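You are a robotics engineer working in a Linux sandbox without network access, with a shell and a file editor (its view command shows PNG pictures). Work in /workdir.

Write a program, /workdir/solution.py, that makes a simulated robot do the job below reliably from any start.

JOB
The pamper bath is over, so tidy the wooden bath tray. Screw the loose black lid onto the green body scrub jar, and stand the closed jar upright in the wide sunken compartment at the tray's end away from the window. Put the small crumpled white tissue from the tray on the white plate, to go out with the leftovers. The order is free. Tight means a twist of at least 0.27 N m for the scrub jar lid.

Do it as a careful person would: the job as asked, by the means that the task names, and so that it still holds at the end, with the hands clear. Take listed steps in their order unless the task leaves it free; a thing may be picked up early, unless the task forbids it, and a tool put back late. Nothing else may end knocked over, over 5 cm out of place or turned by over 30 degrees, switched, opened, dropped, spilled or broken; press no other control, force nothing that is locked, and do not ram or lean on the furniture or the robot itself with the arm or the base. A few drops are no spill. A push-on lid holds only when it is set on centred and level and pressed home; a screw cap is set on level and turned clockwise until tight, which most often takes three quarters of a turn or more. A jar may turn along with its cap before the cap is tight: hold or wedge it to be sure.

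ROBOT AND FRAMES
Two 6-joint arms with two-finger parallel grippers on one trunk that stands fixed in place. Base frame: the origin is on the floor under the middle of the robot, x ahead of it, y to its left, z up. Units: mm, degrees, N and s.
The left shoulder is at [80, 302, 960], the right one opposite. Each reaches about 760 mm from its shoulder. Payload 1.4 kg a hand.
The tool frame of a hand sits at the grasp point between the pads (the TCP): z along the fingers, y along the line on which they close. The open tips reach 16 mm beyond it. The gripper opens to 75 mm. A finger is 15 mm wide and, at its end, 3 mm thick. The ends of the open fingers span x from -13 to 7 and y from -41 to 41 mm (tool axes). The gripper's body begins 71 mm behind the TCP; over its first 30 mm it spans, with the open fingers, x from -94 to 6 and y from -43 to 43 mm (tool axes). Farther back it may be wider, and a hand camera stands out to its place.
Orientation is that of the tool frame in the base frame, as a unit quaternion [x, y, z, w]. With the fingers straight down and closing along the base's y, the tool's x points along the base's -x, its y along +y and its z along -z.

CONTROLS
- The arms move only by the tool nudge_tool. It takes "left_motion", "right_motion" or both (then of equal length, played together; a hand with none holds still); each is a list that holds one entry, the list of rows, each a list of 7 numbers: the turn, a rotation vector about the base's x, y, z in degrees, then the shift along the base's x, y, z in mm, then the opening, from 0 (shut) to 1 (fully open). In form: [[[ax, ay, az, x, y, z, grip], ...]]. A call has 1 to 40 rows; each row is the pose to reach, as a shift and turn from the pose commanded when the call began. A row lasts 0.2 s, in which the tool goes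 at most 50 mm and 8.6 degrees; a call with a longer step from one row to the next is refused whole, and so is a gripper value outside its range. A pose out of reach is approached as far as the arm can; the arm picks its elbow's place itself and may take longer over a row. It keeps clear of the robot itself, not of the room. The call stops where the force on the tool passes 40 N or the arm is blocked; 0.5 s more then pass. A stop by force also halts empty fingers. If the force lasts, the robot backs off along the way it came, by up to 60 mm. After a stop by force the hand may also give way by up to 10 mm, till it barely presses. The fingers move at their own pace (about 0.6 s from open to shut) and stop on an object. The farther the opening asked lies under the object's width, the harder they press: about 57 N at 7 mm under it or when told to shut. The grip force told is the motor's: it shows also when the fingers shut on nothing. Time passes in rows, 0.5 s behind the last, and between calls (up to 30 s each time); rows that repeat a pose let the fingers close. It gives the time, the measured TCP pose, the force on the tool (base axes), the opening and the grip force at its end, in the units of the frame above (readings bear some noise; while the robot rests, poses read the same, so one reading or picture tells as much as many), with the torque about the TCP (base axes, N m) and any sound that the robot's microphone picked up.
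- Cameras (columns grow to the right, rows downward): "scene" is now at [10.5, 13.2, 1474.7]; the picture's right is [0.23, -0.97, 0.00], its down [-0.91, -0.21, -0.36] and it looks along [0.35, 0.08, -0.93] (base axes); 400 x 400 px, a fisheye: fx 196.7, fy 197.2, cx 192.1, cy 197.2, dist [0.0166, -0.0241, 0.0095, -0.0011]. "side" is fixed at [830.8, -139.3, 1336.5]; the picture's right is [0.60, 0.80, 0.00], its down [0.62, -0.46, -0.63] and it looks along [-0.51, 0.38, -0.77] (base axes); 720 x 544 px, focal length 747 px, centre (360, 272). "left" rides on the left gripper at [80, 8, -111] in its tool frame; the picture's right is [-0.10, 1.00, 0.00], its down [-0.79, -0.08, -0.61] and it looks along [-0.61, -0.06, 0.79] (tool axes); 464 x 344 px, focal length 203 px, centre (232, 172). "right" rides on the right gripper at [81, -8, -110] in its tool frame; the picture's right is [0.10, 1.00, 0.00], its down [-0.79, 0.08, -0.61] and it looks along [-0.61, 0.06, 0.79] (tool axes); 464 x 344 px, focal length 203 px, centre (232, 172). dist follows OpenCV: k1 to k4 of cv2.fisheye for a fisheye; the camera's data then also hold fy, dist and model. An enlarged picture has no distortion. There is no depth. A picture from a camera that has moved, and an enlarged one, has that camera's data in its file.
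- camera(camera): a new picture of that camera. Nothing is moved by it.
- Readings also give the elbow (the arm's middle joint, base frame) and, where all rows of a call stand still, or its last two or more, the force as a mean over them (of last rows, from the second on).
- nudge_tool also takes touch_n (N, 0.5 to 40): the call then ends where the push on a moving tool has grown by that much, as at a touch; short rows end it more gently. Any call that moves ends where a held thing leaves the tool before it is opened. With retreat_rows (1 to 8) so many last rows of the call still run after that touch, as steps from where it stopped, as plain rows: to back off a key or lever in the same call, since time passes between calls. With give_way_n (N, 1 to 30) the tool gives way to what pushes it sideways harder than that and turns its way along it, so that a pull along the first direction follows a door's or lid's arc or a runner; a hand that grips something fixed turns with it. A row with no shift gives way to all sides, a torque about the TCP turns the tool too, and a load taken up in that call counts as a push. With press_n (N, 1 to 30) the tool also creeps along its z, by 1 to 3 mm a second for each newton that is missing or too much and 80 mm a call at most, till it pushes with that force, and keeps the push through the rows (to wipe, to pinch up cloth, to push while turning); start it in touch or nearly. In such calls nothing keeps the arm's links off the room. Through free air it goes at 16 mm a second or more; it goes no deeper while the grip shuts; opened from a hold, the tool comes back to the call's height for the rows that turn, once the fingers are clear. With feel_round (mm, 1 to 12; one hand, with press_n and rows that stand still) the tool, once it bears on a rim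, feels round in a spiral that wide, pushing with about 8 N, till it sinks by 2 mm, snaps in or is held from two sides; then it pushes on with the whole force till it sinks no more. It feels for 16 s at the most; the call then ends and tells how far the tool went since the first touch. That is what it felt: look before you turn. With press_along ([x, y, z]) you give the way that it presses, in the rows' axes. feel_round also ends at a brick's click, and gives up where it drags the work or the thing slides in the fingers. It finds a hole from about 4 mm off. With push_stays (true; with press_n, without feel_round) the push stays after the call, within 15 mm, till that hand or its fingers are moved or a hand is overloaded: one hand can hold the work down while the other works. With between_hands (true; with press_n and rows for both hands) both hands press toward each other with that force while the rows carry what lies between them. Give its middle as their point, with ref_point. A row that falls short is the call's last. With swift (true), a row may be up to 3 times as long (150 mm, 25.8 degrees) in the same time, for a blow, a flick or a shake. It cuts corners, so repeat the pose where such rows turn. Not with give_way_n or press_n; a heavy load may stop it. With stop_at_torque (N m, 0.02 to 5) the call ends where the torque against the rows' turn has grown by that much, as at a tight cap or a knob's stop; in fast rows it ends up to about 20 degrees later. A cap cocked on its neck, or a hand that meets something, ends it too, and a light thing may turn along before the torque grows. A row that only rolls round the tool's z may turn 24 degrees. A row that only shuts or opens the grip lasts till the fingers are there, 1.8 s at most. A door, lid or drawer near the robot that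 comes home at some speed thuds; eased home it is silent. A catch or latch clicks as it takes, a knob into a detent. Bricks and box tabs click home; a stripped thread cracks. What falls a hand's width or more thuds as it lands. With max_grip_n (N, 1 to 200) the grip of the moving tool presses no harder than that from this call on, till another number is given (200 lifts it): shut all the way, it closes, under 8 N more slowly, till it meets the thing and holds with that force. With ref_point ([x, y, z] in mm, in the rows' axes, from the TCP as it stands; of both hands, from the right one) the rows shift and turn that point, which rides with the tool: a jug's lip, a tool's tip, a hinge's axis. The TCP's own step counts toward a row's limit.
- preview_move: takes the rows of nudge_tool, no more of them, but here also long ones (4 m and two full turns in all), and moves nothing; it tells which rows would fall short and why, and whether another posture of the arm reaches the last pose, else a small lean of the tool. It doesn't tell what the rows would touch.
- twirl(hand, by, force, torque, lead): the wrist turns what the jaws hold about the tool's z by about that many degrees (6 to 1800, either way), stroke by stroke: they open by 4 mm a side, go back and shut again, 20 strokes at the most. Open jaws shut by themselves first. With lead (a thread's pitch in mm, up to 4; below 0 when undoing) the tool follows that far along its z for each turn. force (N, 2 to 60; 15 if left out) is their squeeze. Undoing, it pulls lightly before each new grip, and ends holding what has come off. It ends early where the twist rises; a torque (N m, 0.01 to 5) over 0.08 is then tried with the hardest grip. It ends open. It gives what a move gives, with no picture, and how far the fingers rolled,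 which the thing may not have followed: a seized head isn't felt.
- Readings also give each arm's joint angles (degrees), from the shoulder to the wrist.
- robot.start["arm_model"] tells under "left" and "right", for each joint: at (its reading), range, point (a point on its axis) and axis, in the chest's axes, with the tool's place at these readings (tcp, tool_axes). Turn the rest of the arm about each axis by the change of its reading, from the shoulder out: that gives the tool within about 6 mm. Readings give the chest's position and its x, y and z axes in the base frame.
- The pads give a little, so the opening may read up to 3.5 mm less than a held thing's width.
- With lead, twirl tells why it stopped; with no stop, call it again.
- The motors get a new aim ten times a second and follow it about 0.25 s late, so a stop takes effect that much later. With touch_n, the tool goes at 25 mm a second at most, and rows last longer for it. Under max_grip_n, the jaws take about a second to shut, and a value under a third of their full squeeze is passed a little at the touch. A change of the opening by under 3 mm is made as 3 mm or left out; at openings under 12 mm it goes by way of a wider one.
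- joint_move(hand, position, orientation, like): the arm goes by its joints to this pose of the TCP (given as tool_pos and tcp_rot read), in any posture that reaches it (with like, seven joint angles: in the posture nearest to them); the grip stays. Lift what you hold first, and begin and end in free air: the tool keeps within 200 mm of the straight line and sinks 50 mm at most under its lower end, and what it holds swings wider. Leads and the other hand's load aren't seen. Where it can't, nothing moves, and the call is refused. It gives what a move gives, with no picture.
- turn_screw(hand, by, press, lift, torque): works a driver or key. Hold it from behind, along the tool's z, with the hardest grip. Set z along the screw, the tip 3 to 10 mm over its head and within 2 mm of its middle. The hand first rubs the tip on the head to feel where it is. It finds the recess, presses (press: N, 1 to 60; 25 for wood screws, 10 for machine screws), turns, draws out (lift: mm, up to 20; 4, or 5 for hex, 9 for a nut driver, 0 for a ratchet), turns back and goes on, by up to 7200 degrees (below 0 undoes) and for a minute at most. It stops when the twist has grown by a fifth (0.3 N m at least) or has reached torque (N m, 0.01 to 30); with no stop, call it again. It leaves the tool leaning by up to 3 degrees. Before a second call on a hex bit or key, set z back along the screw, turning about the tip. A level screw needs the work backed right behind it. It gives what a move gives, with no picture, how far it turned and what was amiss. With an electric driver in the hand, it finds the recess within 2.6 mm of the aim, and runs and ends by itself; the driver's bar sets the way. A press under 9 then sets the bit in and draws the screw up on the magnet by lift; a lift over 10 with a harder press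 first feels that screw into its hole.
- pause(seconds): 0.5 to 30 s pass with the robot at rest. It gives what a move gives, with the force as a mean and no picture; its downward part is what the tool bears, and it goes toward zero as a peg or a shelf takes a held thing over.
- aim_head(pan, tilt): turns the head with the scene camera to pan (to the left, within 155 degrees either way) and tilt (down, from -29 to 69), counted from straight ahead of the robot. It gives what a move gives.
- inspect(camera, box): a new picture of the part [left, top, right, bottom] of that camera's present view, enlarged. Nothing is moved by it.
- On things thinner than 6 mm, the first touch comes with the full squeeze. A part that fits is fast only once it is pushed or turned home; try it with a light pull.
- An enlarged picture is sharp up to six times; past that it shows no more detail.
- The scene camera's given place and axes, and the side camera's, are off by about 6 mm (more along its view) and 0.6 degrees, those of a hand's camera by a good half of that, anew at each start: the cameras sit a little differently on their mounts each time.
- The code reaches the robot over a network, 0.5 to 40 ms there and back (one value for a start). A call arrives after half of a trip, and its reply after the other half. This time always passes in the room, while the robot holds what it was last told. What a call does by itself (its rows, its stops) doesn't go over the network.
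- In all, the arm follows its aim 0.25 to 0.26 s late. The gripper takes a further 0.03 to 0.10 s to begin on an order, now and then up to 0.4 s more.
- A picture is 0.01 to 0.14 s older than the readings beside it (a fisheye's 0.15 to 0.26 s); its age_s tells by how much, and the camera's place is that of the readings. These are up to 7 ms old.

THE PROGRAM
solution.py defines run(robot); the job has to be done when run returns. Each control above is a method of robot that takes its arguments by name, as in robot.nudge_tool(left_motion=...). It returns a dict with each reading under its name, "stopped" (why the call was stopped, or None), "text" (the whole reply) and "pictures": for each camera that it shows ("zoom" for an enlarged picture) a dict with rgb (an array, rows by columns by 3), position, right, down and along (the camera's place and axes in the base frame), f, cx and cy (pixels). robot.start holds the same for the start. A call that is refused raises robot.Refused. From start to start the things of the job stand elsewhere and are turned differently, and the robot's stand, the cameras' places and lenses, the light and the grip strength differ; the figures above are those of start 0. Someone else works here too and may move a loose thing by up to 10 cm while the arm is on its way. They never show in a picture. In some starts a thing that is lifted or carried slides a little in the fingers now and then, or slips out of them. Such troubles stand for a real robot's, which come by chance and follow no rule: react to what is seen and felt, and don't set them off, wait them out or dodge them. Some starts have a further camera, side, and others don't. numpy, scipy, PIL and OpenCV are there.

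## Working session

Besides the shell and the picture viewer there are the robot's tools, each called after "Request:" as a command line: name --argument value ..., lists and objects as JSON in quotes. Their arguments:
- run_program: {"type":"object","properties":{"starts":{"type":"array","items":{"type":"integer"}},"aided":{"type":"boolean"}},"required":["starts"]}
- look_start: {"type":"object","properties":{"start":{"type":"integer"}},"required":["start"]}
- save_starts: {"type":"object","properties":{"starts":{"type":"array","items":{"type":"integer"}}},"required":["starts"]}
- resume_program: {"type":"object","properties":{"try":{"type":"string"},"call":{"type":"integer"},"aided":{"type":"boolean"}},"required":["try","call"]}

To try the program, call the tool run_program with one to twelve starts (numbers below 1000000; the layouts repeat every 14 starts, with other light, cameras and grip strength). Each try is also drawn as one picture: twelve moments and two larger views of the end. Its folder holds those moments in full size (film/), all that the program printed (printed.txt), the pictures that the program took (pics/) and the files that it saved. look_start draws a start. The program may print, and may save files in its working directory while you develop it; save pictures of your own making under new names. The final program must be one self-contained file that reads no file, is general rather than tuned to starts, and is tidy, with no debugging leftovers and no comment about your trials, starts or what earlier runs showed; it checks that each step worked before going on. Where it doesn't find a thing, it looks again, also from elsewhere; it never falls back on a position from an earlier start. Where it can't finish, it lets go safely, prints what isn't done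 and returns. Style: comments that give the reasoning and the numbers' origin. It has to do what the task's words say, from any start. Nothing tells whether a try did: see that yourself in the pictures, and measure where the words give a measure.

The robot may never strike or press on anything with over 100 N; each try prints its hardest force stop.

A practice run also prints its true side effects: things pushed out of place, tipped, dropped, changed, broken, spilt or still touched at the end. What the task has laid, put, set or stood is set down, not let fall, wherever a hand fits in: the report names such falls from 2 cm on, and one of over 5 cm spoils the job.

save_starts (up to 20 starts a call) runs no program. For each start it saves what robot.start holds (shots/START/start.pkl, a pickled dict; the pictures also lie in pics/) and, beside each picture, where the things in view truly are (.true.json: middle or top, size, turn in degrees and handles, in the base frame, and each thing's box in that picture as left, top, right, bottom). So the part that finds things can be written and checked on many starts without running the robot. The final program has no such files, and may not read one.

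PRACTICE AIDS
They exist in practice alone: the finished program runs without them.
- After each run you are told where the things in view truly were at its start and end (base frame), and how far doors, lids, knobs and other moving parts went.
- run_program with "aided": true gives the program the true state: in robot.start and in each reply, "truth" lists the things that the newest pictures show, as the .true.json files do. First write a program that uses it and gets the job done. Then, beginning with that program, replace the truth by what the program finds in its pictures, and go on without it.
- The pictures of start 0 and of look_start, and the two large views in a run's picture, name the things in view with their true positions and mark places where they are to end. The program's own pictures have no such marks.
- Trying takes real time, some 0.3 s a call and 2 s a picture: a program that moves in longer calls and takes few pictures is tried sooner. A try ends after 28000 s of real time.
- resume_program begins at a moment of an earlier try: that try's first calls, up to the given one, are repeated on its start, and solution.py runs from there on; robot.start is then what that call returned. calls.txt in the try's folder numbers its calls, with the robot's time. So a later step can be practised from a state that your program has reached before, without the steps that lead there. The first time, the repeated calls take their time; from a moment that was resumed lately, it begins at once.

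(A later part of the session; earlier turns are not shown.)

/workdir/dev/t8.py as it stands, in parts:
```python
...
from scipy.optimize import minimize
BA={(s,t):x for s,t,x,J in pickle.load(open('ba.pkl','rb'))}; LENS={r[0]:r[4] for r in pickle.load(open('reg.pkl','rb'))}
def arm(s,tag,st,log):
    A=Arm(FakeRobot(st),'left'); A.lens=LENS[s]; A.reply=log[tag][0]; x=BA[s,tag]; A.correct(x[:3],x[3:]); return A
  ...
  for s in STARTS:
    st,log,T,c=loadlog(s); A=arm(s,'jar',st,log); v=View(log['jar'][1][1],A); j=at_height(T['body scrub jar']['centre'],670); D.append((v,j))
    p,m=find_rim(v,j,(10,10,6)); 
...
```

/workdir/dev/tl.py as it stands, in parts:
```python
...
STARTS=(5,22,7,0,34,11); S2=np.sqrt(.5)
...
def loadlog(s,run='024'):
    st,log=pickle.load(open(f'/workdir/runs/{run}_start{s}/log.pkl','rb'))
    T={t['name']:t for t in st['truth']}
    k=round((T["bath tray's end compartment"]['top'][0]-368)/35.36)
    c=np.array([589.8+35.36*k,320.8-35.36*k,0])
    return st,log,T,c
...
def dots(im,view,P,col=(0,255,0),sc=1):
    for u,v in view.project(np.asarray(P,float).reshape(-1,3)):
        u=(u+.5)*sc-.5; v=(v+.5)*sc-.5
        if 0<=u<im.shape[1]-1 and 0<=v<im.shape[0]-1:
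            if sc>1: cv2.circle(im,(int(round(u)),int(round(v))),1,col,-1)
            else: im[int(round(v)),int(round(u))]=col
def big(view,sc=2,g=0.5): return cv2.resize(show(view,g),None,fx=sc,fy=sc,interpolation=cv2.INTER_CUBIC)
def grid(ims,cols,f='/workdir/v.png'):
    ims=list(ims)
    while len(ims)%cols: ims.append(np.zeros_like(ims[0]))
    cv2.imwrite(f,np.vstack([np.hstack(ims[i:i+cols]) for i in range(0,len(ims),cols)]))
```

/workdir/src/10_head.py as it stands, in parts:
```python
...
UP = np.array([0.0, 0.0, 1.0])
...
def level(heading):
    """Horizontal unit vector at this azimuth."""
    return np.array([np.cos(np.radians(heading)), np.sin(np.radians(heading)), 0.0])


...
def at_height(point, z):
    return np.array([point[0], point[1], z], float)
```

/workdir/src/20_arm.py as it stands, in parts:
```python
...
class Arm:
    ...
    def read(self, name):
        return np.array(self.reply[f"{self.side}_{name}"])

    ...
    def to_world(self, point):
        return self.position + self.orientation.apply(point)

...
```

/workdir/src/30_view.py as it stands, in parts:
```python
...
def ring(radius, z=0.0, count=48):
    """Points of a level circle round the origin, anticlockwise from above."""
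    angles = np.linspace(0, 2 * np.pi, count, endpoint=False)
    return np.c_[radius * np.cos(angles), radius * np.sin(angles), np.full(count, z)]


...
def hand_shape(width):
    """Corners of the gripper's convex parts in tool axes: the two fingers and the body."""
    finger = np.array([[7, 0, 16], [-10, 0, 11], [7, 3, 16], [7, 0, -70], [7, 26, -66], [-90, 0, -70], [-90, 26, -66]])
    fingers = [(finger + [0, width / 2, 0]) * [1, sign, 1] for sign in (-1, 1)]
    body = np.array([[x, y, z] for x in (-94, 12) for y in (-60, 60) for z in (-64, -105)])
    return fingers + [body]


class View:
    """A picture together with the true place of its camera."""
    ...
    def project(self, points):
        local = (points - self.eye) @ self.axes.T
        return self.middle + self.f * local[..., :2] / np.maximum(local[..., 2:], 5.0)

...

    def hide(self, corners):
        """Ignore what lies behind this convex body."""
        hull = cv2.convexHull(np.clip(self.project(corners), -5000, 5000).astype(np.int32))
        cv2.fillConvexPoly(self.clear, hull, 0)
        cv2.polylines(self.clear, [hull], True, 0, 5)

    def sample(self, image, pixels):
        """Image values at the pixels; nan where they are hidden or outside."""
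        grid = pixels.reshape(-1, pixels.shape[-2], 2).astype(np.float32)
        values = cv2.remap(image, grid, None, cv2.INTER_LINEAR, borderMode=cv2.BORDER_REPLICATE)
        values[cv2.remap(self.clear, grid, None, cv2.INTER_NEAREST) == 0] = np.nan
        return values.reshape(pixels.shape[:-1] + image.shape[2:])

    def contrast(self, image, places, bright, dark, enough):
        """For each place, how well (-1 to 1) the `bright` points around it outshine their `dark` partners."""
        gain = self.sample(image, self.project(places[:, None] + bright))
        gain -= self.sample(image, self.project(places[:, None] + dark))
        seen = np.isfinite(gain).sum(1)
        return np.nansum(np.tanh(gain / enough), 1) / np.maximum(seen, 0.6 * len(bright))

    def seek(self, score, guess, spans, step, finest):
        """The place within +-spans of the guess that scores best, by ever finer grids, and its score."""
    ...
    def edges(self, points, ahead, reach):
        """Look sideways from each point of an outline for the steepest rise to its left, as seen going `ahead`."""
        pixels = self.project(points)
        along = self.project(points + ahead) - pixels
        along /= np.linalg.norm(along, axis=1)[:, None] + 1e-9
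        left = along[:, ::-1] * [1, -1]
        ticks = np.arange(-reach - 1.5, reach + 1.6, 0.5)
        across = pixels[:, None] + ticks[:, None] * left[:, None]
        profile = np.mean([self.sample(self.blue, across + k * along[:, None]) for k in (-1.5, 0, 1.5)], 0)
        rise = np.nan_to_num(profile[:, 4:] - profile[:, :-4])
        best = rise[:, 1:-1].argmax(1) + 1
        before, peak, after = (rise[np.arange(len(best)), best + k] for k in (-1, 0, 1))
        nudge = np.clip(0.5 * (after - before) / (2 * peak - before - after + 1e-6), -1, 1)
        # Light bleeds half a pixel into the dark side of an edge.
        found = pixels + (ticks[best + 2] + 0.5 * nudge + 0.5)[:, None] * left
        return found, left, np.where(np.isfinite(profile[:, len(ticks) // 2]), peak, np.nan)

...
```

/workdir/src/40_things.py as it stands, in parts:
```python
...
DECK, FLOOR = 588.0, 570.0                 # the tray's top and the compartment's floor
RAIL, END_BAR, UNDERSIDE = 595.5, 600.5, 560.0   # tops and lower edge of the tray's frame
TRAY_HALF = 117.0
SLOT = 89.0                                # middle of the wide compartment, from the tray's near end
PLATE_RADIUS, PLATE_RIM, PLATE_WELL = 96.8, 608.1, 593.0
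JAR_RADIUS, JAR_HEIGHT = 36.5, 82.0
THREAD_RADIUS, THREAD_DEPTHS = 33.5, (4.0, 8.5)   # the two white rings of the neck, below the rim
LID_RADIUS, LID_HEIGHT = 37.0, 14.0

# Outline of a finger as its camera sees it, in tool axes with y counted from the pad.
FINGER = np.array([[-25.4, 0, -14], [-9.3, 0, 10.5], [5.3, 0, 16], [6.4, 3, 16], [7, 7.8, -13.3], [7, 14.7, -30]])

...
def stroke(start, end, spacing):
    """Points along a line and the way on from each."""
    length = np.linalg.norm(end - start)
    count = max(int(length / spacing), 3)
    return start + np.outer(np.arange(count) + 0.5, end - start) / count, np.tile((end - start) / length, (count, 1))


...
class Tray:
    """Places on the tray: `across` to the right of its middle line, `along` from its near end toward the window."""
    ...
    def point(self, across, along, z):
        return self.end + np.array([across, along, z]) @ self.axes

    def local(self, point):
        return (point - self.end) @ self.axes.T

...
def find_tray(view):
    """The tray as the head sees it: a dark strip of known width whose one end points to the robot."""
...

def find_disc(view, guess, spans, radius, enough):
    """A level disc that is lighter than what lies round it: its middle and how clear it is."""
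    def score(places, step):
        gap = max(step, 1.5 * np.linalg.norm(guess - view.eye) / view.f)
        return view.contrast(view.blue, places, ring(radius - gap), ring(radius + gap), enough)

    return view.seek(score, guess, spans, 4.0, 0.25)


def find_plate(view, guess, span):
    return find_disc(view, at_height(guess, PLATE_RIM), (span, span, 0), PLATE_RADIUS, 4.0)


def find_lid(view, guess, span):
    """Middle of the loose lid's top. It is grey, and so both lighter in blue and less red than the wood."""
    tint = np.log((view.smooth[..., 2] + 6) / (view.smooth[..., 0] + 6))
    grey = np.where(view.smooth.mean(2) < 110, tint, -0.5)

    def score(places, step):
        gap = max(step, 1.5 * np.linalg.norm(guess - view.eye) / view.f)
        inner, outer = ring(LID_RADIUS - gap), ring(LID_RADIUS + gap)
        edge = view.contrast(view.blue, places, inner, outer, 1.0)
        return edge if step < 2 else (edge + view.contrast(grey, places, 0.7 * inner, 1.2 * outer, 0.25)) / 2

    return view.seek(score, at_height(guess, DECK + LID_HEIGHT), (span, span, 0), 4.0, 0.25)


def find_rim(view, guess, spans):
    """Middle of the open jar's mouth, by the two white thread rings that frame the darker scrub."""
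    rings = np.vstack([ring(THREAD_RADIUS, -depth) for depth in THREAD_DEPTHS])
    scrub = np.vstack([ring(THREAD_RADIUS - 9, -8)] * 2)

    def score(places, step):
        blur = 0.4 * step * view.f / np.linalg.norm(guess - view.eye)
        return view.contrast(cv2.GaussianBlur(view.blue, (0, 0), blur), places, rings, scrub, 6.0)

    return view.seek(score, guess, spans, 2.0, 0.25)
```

```bash
cd /workdir && sed -i 's/= 595.5, 600.5, 560.0/= 592.5, 595.2, 560.0/; s/TRAY_HALF = 117.0/TRAY_HALF = 117.4/; s/96.8, 608.1, 593.0/97.4, 604.8, 593.0/; s/LID_RADIUS, LID_HEIGHT = 37.0/LID_RADIUS, LID_HEIGHT = 37.4/' src/40_things.py && sed -i 's/0.5 \* nudge + 0.5)/0.5 * nudge + 0.3)/; s/Light bleeds half a pixel/Light bleeds a third of a pixel/' src/30_view.py && cd dev && sed -i "s/'ba.pkl'/'ba2.pkl'/" t8.py && python3 - <<'E'
from t8 import *
ims=[]
for s in (7,):
    st,log,T,c=loadlog(s); tray=Tray(c-402.8*level(45),45)
    # neck profile: radial/height map of brightness is ambiguous in one view, so draw candidates
    j=at_height(T['body scrub jar']['centre'],670)+[-.3,-.3,0]
    A=arm(s,'jar',st,log); v=View(log['jar'][1][1],A); im=big(v,5,.7)
    for r,d,col in((34,0,(0,0,255)),(34.4,4,(0,255,0)),(34.4,8.6,(255,0,0)),(36.5,14,(0,255,255)),(37,30,(255,0,255)),(37,70,(255,0,255))): dots(im,v,j+ring(r,-d,120),col,sc=5)
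    u,w=(v.project(j-20*UP)*5).astype(int); ims.append(im[w-560:w+640,u-500:u+500])
    out=[]
    for tag,z in(('comp',588),('comp2',588),('touch',588),('touch',570)):
        A=arm(s,tag,st,log); v=View(log[tag][1][0],A)
        U,V=np.meshgrid(np.arange(-30,120,.5),np.arange(170,20,-.5)); P=tray.end+np.stack([U,V,0*U+z],-1)@tray.axes
        im=(255*(np.nan_to_num(v.sample(v.rgb,v.project(P)))/120).clip(0,1)**.5).astype(np.uint8)[...,::-1].copy()
        for h in range(30,170,10): cv2.putText(im,f'-{h}',(60,int((170-h)*2)+3),0,.35,(0,255,255))
        for h in range(0,120,20): cv2.putText(im,f'|{h}',(int((h+30)*2)-1,12),0,.35,(0,255,255))
        cv2.putText(im,f'{tag} {z} eye {tray.local(v.eye).round()}',(0,295),0,.4,(255,255,255)); out.append(im)
    o=np.vstack([np.hstack(out[:2]),np.hstack(out[2:])]); ims.append(cv2.resize(o,(1200,1200))[:, :])
cv2.imwrite('/workdir/v.png',cv2.resize(np.hstack(ims),None,fx=.8,fy=.8,interpolation=cv2.INTER_AREA))
E
```

```text
(no output)
```

View /workdir/v.png

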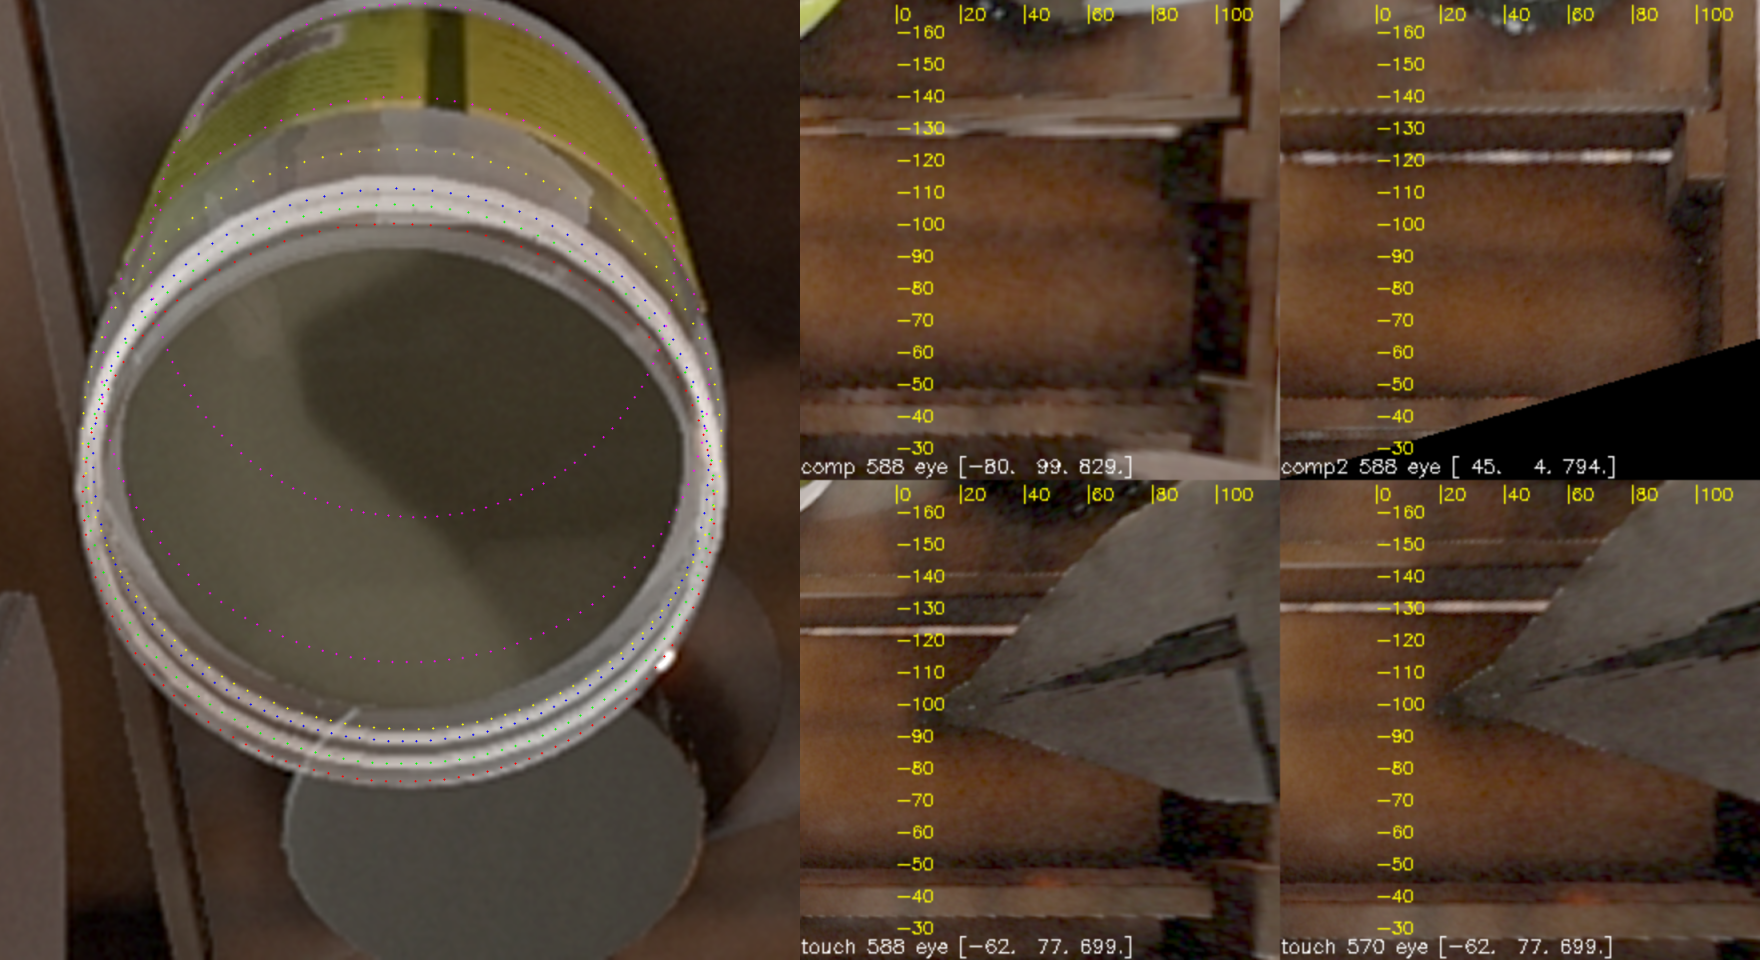

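```bash
cd /workdir && python3 - <<'E'
s=open('src/40_things.py').read()
s=s.replace("SLOT = 89.0 ","SLOT = 88.0 ").replace("THREAD_RADIUS, THREAD_DEPTHS = 33.5, (4.0, 8.5)","LABEL = (12.0, 53.0)                       # the green label's edges, above the jar's bottom\nTHREAD_RADIUS, THREAD_DEPTHS = 34.3, (4.0, 8.6)")
s=s.replace("JAR_RADIUS, JAR_HEIGHT = 36.5, 82.0","JAR_RADIUS, JAR_HEIGHT = 37.0, 82.0")
a=s.index("def find_disc")
s=s[:a]+'''def find_plate(view, guess, span):
    def score(places, step):
        gap = view.gap(guess, step)
        return view.contrast(view.blue, places, ring(PLATE_RADIUS - gap), ring(PLATE_RADIUS + gap), 4.0)

    return view.seek(score, at_height(guess, PLATE_RIM), (span, span, 0), 4.0, 0.25)


def find_lid(view, guess, span):
    """Middle of the loose lid's top. It is grey, and so both lighter in blue and less red than the wood."""
    tint = np.log((view.smooth[..., 2] + 6) / (view.smooth[..., 0] + 6))
    grey = np.where(view.smooth.mean(2) < 110, tint, -0.5)

    def score(places, step):
        gap = view.gap(guess, step)
        inner, outer = ring(LID_RADIUS - gap), ring(LID_RADIUS + gap)
        edge = view.contrast(view.blue, places, inner, outer, 1.5)
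        return edge if step < 2 else (edge + view.contrast(grey, places, 0.7 * inner, 1.2 * outer, 0.25)) / 2

    return view.seek(score, at_height(guess, DECK + LID_HEIGHT), (span, span, 0), 4.0, 0.25)


def find_label(view, guess, spans, axis=UP):
    """Middle of the jar's bottom, by the part of its green label that faces the camera."""
    red, green, blue = np.moveaxis(view.smooth + 8, -1, 0)
    # Cheese and candle light lack blue as well, but they are redder than green.
    image = np.clip(np.log(green / blue) - 4 * np.maximum(np.log(red / green) - 0.05, 0), 0, 0.8)

    def score(places, step):
        middle, gap = places.mean(0), view.gap(guess, step)
        front = view.eye - middle - axis * ((view.eye - middle) @ axis)
        limit = np.arccos(min(JAR_RADIUS / np.linalg.norm(front), 0.9))
        front /= np.linalg.norm(front)
        angles = np.linspace(-limit, limit, 16)[:, None]
        spokes = np.cos(angles) * front + np.sin(angles) * np.cross(axis, front)
        heights = np.linspace(LABEL[0] + 4, LABEL[1] - 4, 10)[:, None] * axis

        def border(inward):
            arcs = [JAR_RADIUS * spokes[2:-2] + axis * z for z in (LABEL[0] + 2 * inward, LABEL[1] - 2 * inward)]
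            return np.vstack(arcs + [(JAR_RADIUS - inward) * spoke + heights for spoke in spokes[[0, -1]]])

        return view.contrast(image, places, border(gap), border(-gap), 0.4)

    return view.seek(score, guess, spans, 4.0, 0.25)


def find_mouth(view, guess, spans):
    """Middle of the open jar's mouth, by the two white thread rings that frame the darker scrub."""
    rings = np.vstack([ring(THREAD_RADIUS, -depth) for depth in THREAD_DEPTHS])
    scrub = np.vstack([ring(THREAD_RADIUS - 9, -8)] * 2)

    def score(places, step):
        blur = 0.4 * step * view.f / np.linalg.norm(guess - view.eye)
        return view.contrast(cv2.GaussianBlur(view.blue, (0, 0), blur), places, rings, scrub, 6.0)

    return view.seek(score, guess, spans, 2.0, 0.25)


def find_tissue(view, guess, span):
    """The tissue's middle: a white lump with darker ground all round, unlike plate, soap and towel."""
    core = np.vstack([ring(3, 0, 8), ring(8, 0, 16)])
    around = np.vstack([ring(34, 0, 8), ring(27, 0, 16)])
    image = cv2.GaussianBlur(np.sqrt(view.rgb.min(2) + 3), (0, 0), 2.5 * view.f / np.linalg.norm(guess - view.eye))

    def score(places, step):
        return view.contrast(image, places, core, around, 6.0)

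    return view.seek(score, at_height(guess, DECK + TISSUE_HEIGHT / 2), (span, span, 0), 4.0, 1.0)


def find_glass(view, guess, span):
    """The wine glass, by the light edge of its foot."""
    edge = np.vstack([ring(GLASS_FOOT)] * 2)
    beside = np.vstack([ring(GLASS_FOOT - 5), ring(GLASS_FOOT + 5)])

    def score(places, step):
        return view.contrast(view.blue, places, edge, beside, 1.5)

    return view.seek(score, at_height(guess, DECK + 2), (span, span, 0), 2.0, 1.0)
'''
s=s.replace('''
# Outline of a finger''','''TISSUE_HEIGHT = 32.0
GLASS_FOOT = 35.0

# Outline of a finger''')
open('src/40_things.py','w').write(s)
s=open('src/30_view.py').read()
s=s.replace('''    def hide(self''','''    def gap(self, place, step):
        """How far to either side of an edge to compare, in mm: the search's step, or the blur if that is more."""
        return max(step, 1.5 * np.linalg.norm(place - self.eye) / self.f)

    def hide(self''',1)
open('src/30_view.py','w').write(s)
E
cat > dev/t7.py <<'E'
from t8 import *
def tr(T,n): return np.array(T[n]['centre'])
for s in STARTS:
    st,log,T,c=loadlog(s); true=Tray(c-402.8*level(45),45); v=View(log['wide']); t=time.time()
    tray,m=find_tray(v); o=[]
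    for n,(p,q) in(('snack plate',find_plate(v,tray.point(0,350,0),150)),('body scrub jar',find_label(v,tray.point(0,250,588),(160,160,0))),('scrub jar lid',find_lid(v,tray.point(0,250,0),160)),('crumpled tissue',find_tissue(v,tray.point(0,450,0),160)),('wine glass',find_glass(v,tray.point(0,500,0),120))):
        o.append(f"{n.split()[-1]} {(tray.local(p)-true.local(tr(T,n)))[:2]} {q:.2f}")
    print(s,true.local(tray.end)[:2],round(tray.heading,1),f'{m:.2f} {time.time()-t:.1f}s',*o)
for s in STARTS:
    st,log,T,c=loadlog(s); o=[]; j=at_height(tr(T,'body scrub jar'),588); l=at_height(tr(T,'scrub jar lid'),602); ts=tr(T,'crumpled tissue')
    def V(tag,i):
        A=arm(s,tag,st,log); v=View(log[tag][1][i],A)
        for part in hand_shape(A.read('grip_width')): v.hide(A.to_world(part))
        return v
    for n,(p,q),t in(('lab',find_label(V('over',0),j+[30,20,0],(110,110,0)),j),('lab',find_label(V('jar',1),j,(20,20,0)),j),('lab3',find_label(V('comp2',0),j,(20,20,12)),j),('mouth',find_mouth(V('jar',1),j+82*UP,(10,10,6)),j+82*UP),('m2',find_mouth(V('jar',0),j+82*UP,(10,10,0)),j+82*UP),('lid',find_lid(V('lid',1),l,100),l),('tis',find_tissue(V('tissue0',0),ts,100),ts)):
        o.append(f'{n} {p-t} {q:.2f}')
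    print(s,*o)
E
cd dev; python3 t7.py
```

```text
5 [ 2.7 -7.1] 45.0 0.55 1.0s plate [-0.4 -1.1] 0.91 jar [ 0.5 -2.3] 0.54 lid [-101.5   22.3] 0.82 tissue [ 1.  -8.3] 0.81 glass [-1.1 -4.2] 0.61
22 [13.2  7.8] 44.4 0.55 0.8s plate [-5.  -2.5] 0.90 jar [-5.6 -3.1] 0.61 lid [-5.5 -4.7] 0.81 tissue [-7.6 -7. ] 0.77 glass [-5.3 -3.7] 0.62
7 [-13.7   4.6] 45.1 0.67 0.9s plate [-1.9 -2. ] 0.92 jar [ 0.2 -1.7] 0.59 lid [-1.4 -3.8] 0.80 tissue [-4.2 -8.1] 0.78 glass [-2.1 -4.2] 0.65
0 [-16.2  -4.3] 44.3 0.51 0.9s plate [-2.9 -3.7] 0.90 jar [-0.7 -3.2] 0.56 lid [-1.1 -5.1] 0.76 tissue [ -4.6 -10.7] 0.77 glass [-3.7 -7.3] 0.62
34 [-6.1  2.3] 45.2 0.56 0.6s plate [-0.6 -1.7] 0.89 jar [ 2.2 -2.3] 0.58 lid [-0.4 -5. ] 0.77 tissue [ 2.6 -6.5] 0.80 glass [-1.  -2.7] 0.62
11 [-0.6  6.7] 44.4 0.63 0.7s plate [-0.6  0.5] 0.93 jar [-1.7 -0.6] 0.55 lid [-0.7 -2.7] 0.83 tissue [-5.5 -0.6] 0.80 glass [-2.5  0.6] 0.65
5 lab [-21.8  12.8   0. ] 0.24 lab [-0.8 -0.8  0. ] 0.40 lab3 [ 4.5  8.  -6.8] 0.84 mouth [-0.8  0.8  0.8] 0.63 m2 [-0.5  0.5  0. ] 0.55 lid [-0.8 -1.2  0. ] 0.64 tis [-1. -4.  0.] 0.70
22 lab [-25.8  26.2   0. ] 0.22 lab [-0.5 -1.   0. ] 0.37 lab3 [-2.2 -3.2  5.2] 0.85 mouth [-0.5  0.5  0.5] 0.64 m2 [-0.5  0.2  0. ] 0.57 lid [-0.2 -0.8  0. ] 0.74 tis [-2. -3.  0.] 0.70
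7 lab [-18.8  18.2   0. ] 0.12 lab [-0.8 -0.2  0. ] 0.41 lab3 [-0.2 -1.   2. ] 0.85 mouth [-0.5  0.2  0.5] 0.76 m2 [-0.2  0.   0. ] 0.67 lid [-0.5 -0.5  0. ] 0.77 tis [-1. -3.  0.] 0.70
0 lab [-20.8  24.    0. ] 0.07 lab [-1.  0.  0.] 0.49 lab3 [ 2.5  4.8 -3.5] 0.84 mouth [-0.8  0.5  0.5] 0.74 m2 [-0.5  0.2  0. ] 0.66 lid [-0.8 -0.5  0. ] 0.70 tis [ 3. -3.  0.] 0.70
34 lab [-20.   10.5   0. ] 0.34 lab [-0.8 -1.2  0. ] 0.51 lab3 [-3.5 -7.2  9. ] 0.78 mouth [-1.   0.8  0.8] 0.63 m2 [-0.8  0.5  0. ] 0.57 lid [-0.8 -1.2  0. ] 0.67 tis [-3. -4.  0.] 0.72
11 lab [-17.2  20.5   0. ] 0.10 lab [-0.8 -1.2  0. ] 0.40 lab3 [ 0.5  3.  -1.5] 0.87 mouth [-0.8  0.5  1. ] 0.73 m2 [-0.2  0.   0. ] 0.62 lid [ 0. -1.  0.] 0.71 tis [-3.  5.  0.] 0.67
```

```bash
cd /workdir/dev && cat > t10.py <<'E'
from t8 import *
ims=[]
for s in STARTS:
    st,log,T,c=loadlog(s); true=Tray(c-402.8*level(45),45); v=View(log['wide'])
    pl,_=find_plate(v,true.point(22,357,0),40); lid,_=find_lid(v,true.point(50,199,0),25)
    tray=Tray(true.end+(pl+lid)/2-true.point(36,278,0),45)
    o=[]
    for a,b in(((-1,10),(-1,296)),((-1,390),(-1,560)),((1,0),(-1,0)),((1,296),(1,10))):
        def ol(x): return stroke(tray.point(a[0]*117.4,a[1],575+x[0]),tray.point(b[0]*117.4,b[1],575+x[0]),5)
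        x,m=v.fit(ol,np.zeros(1),np.array([30.]),8); o.append(f'{575+x[0]:.0f} ({m:.1f})')
    print(s,o,true.local(v.eye))
E
python3 t10.py
```

```text
5 ['594 (1.0)', '592 (1.0)', '573 (1.0)', '593 (1.0)'] [-295.  -208.4 1485.8]
22 ['590 (1.0)', '612 (1.0)', '578 (1.0)', '588 (1.0)'] [-245.  -208.6 1485.6]
7 ['617 (1.0)', '587 (1.0)', '574 (1.0)', '596 (1.0)'] [-195.2 -208.6 1485.5]
0 ['614 (1.0)', '625 (1.0)', '581 (1.0)', '590 (1.0)'] [-195.2 -208.4 1485.7]
34 ['599 (1.0)', '588 (1.0)', '574 (1.0)', '595 (1.0)'] [-295.2 -208.4 1485.8]
11 ['580 (1.0)', '600 (1.0)', '568 (1.0)', '591 (1.0)'] [-245.1 -208.4 1485.8]
```

```bash
cd /workdir/dev && cat > t10.py <<'E'
from t8 import *
for s in STARTS:
    st,log,T,c=loadlog(s); tray=Tray(c-402.8*level(45),45); o=[]
    for tag,a,b in(('tip',(-1,100),(-1,296)),('tip',(-1,390),(-1,560)),('tissue0',(-1,150),(-1,296)),('tissue0',(-1,390),(-1,560))):
        v=View(log[tag][1][0],arm(s,tag,st,log))
        def ol(x): return stroke(tray.point(a[0]*117.4,a[1],575+x[0]),tray.point(b[0]*117.4,b[1],575+x[0]),5)
        x,m=v.fit(ol,np.zeros(1),np.array([30.]),8); o.append(f'{575+x[0]:.0f} ({m:.1f}) {tray.local(v.eye)[0]:.0f}')
    print(s,o)
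E
python3 t10.py
```

```text
5 ['590 (1.0) -168', '594 (1.0) -168', '560 (1.0) -316', '561 (0.8) -316']
22 ['590 (1.0) -174', '592 (1.0) -174', '560 (1.0) -325', '560 (0.9) -325']
7 ['589 (1.0) -166', '594 (1.0) -166', '560 (1.0) -309', '560 (0.8) -309']
0 ['589 (1.0) -177', '594 (1.0) -177', '560 (1.0) -328', '561 (0.7) -328']
34 ['590 (0.8) -179', '594 (1.0) -179', '561 (1.0) -326', '562 (1.0) -326']
11 ['591 (1.0) -169', '593 (1.0) -169', '561 (1.0) -316', '561 (0.8) -316']
```

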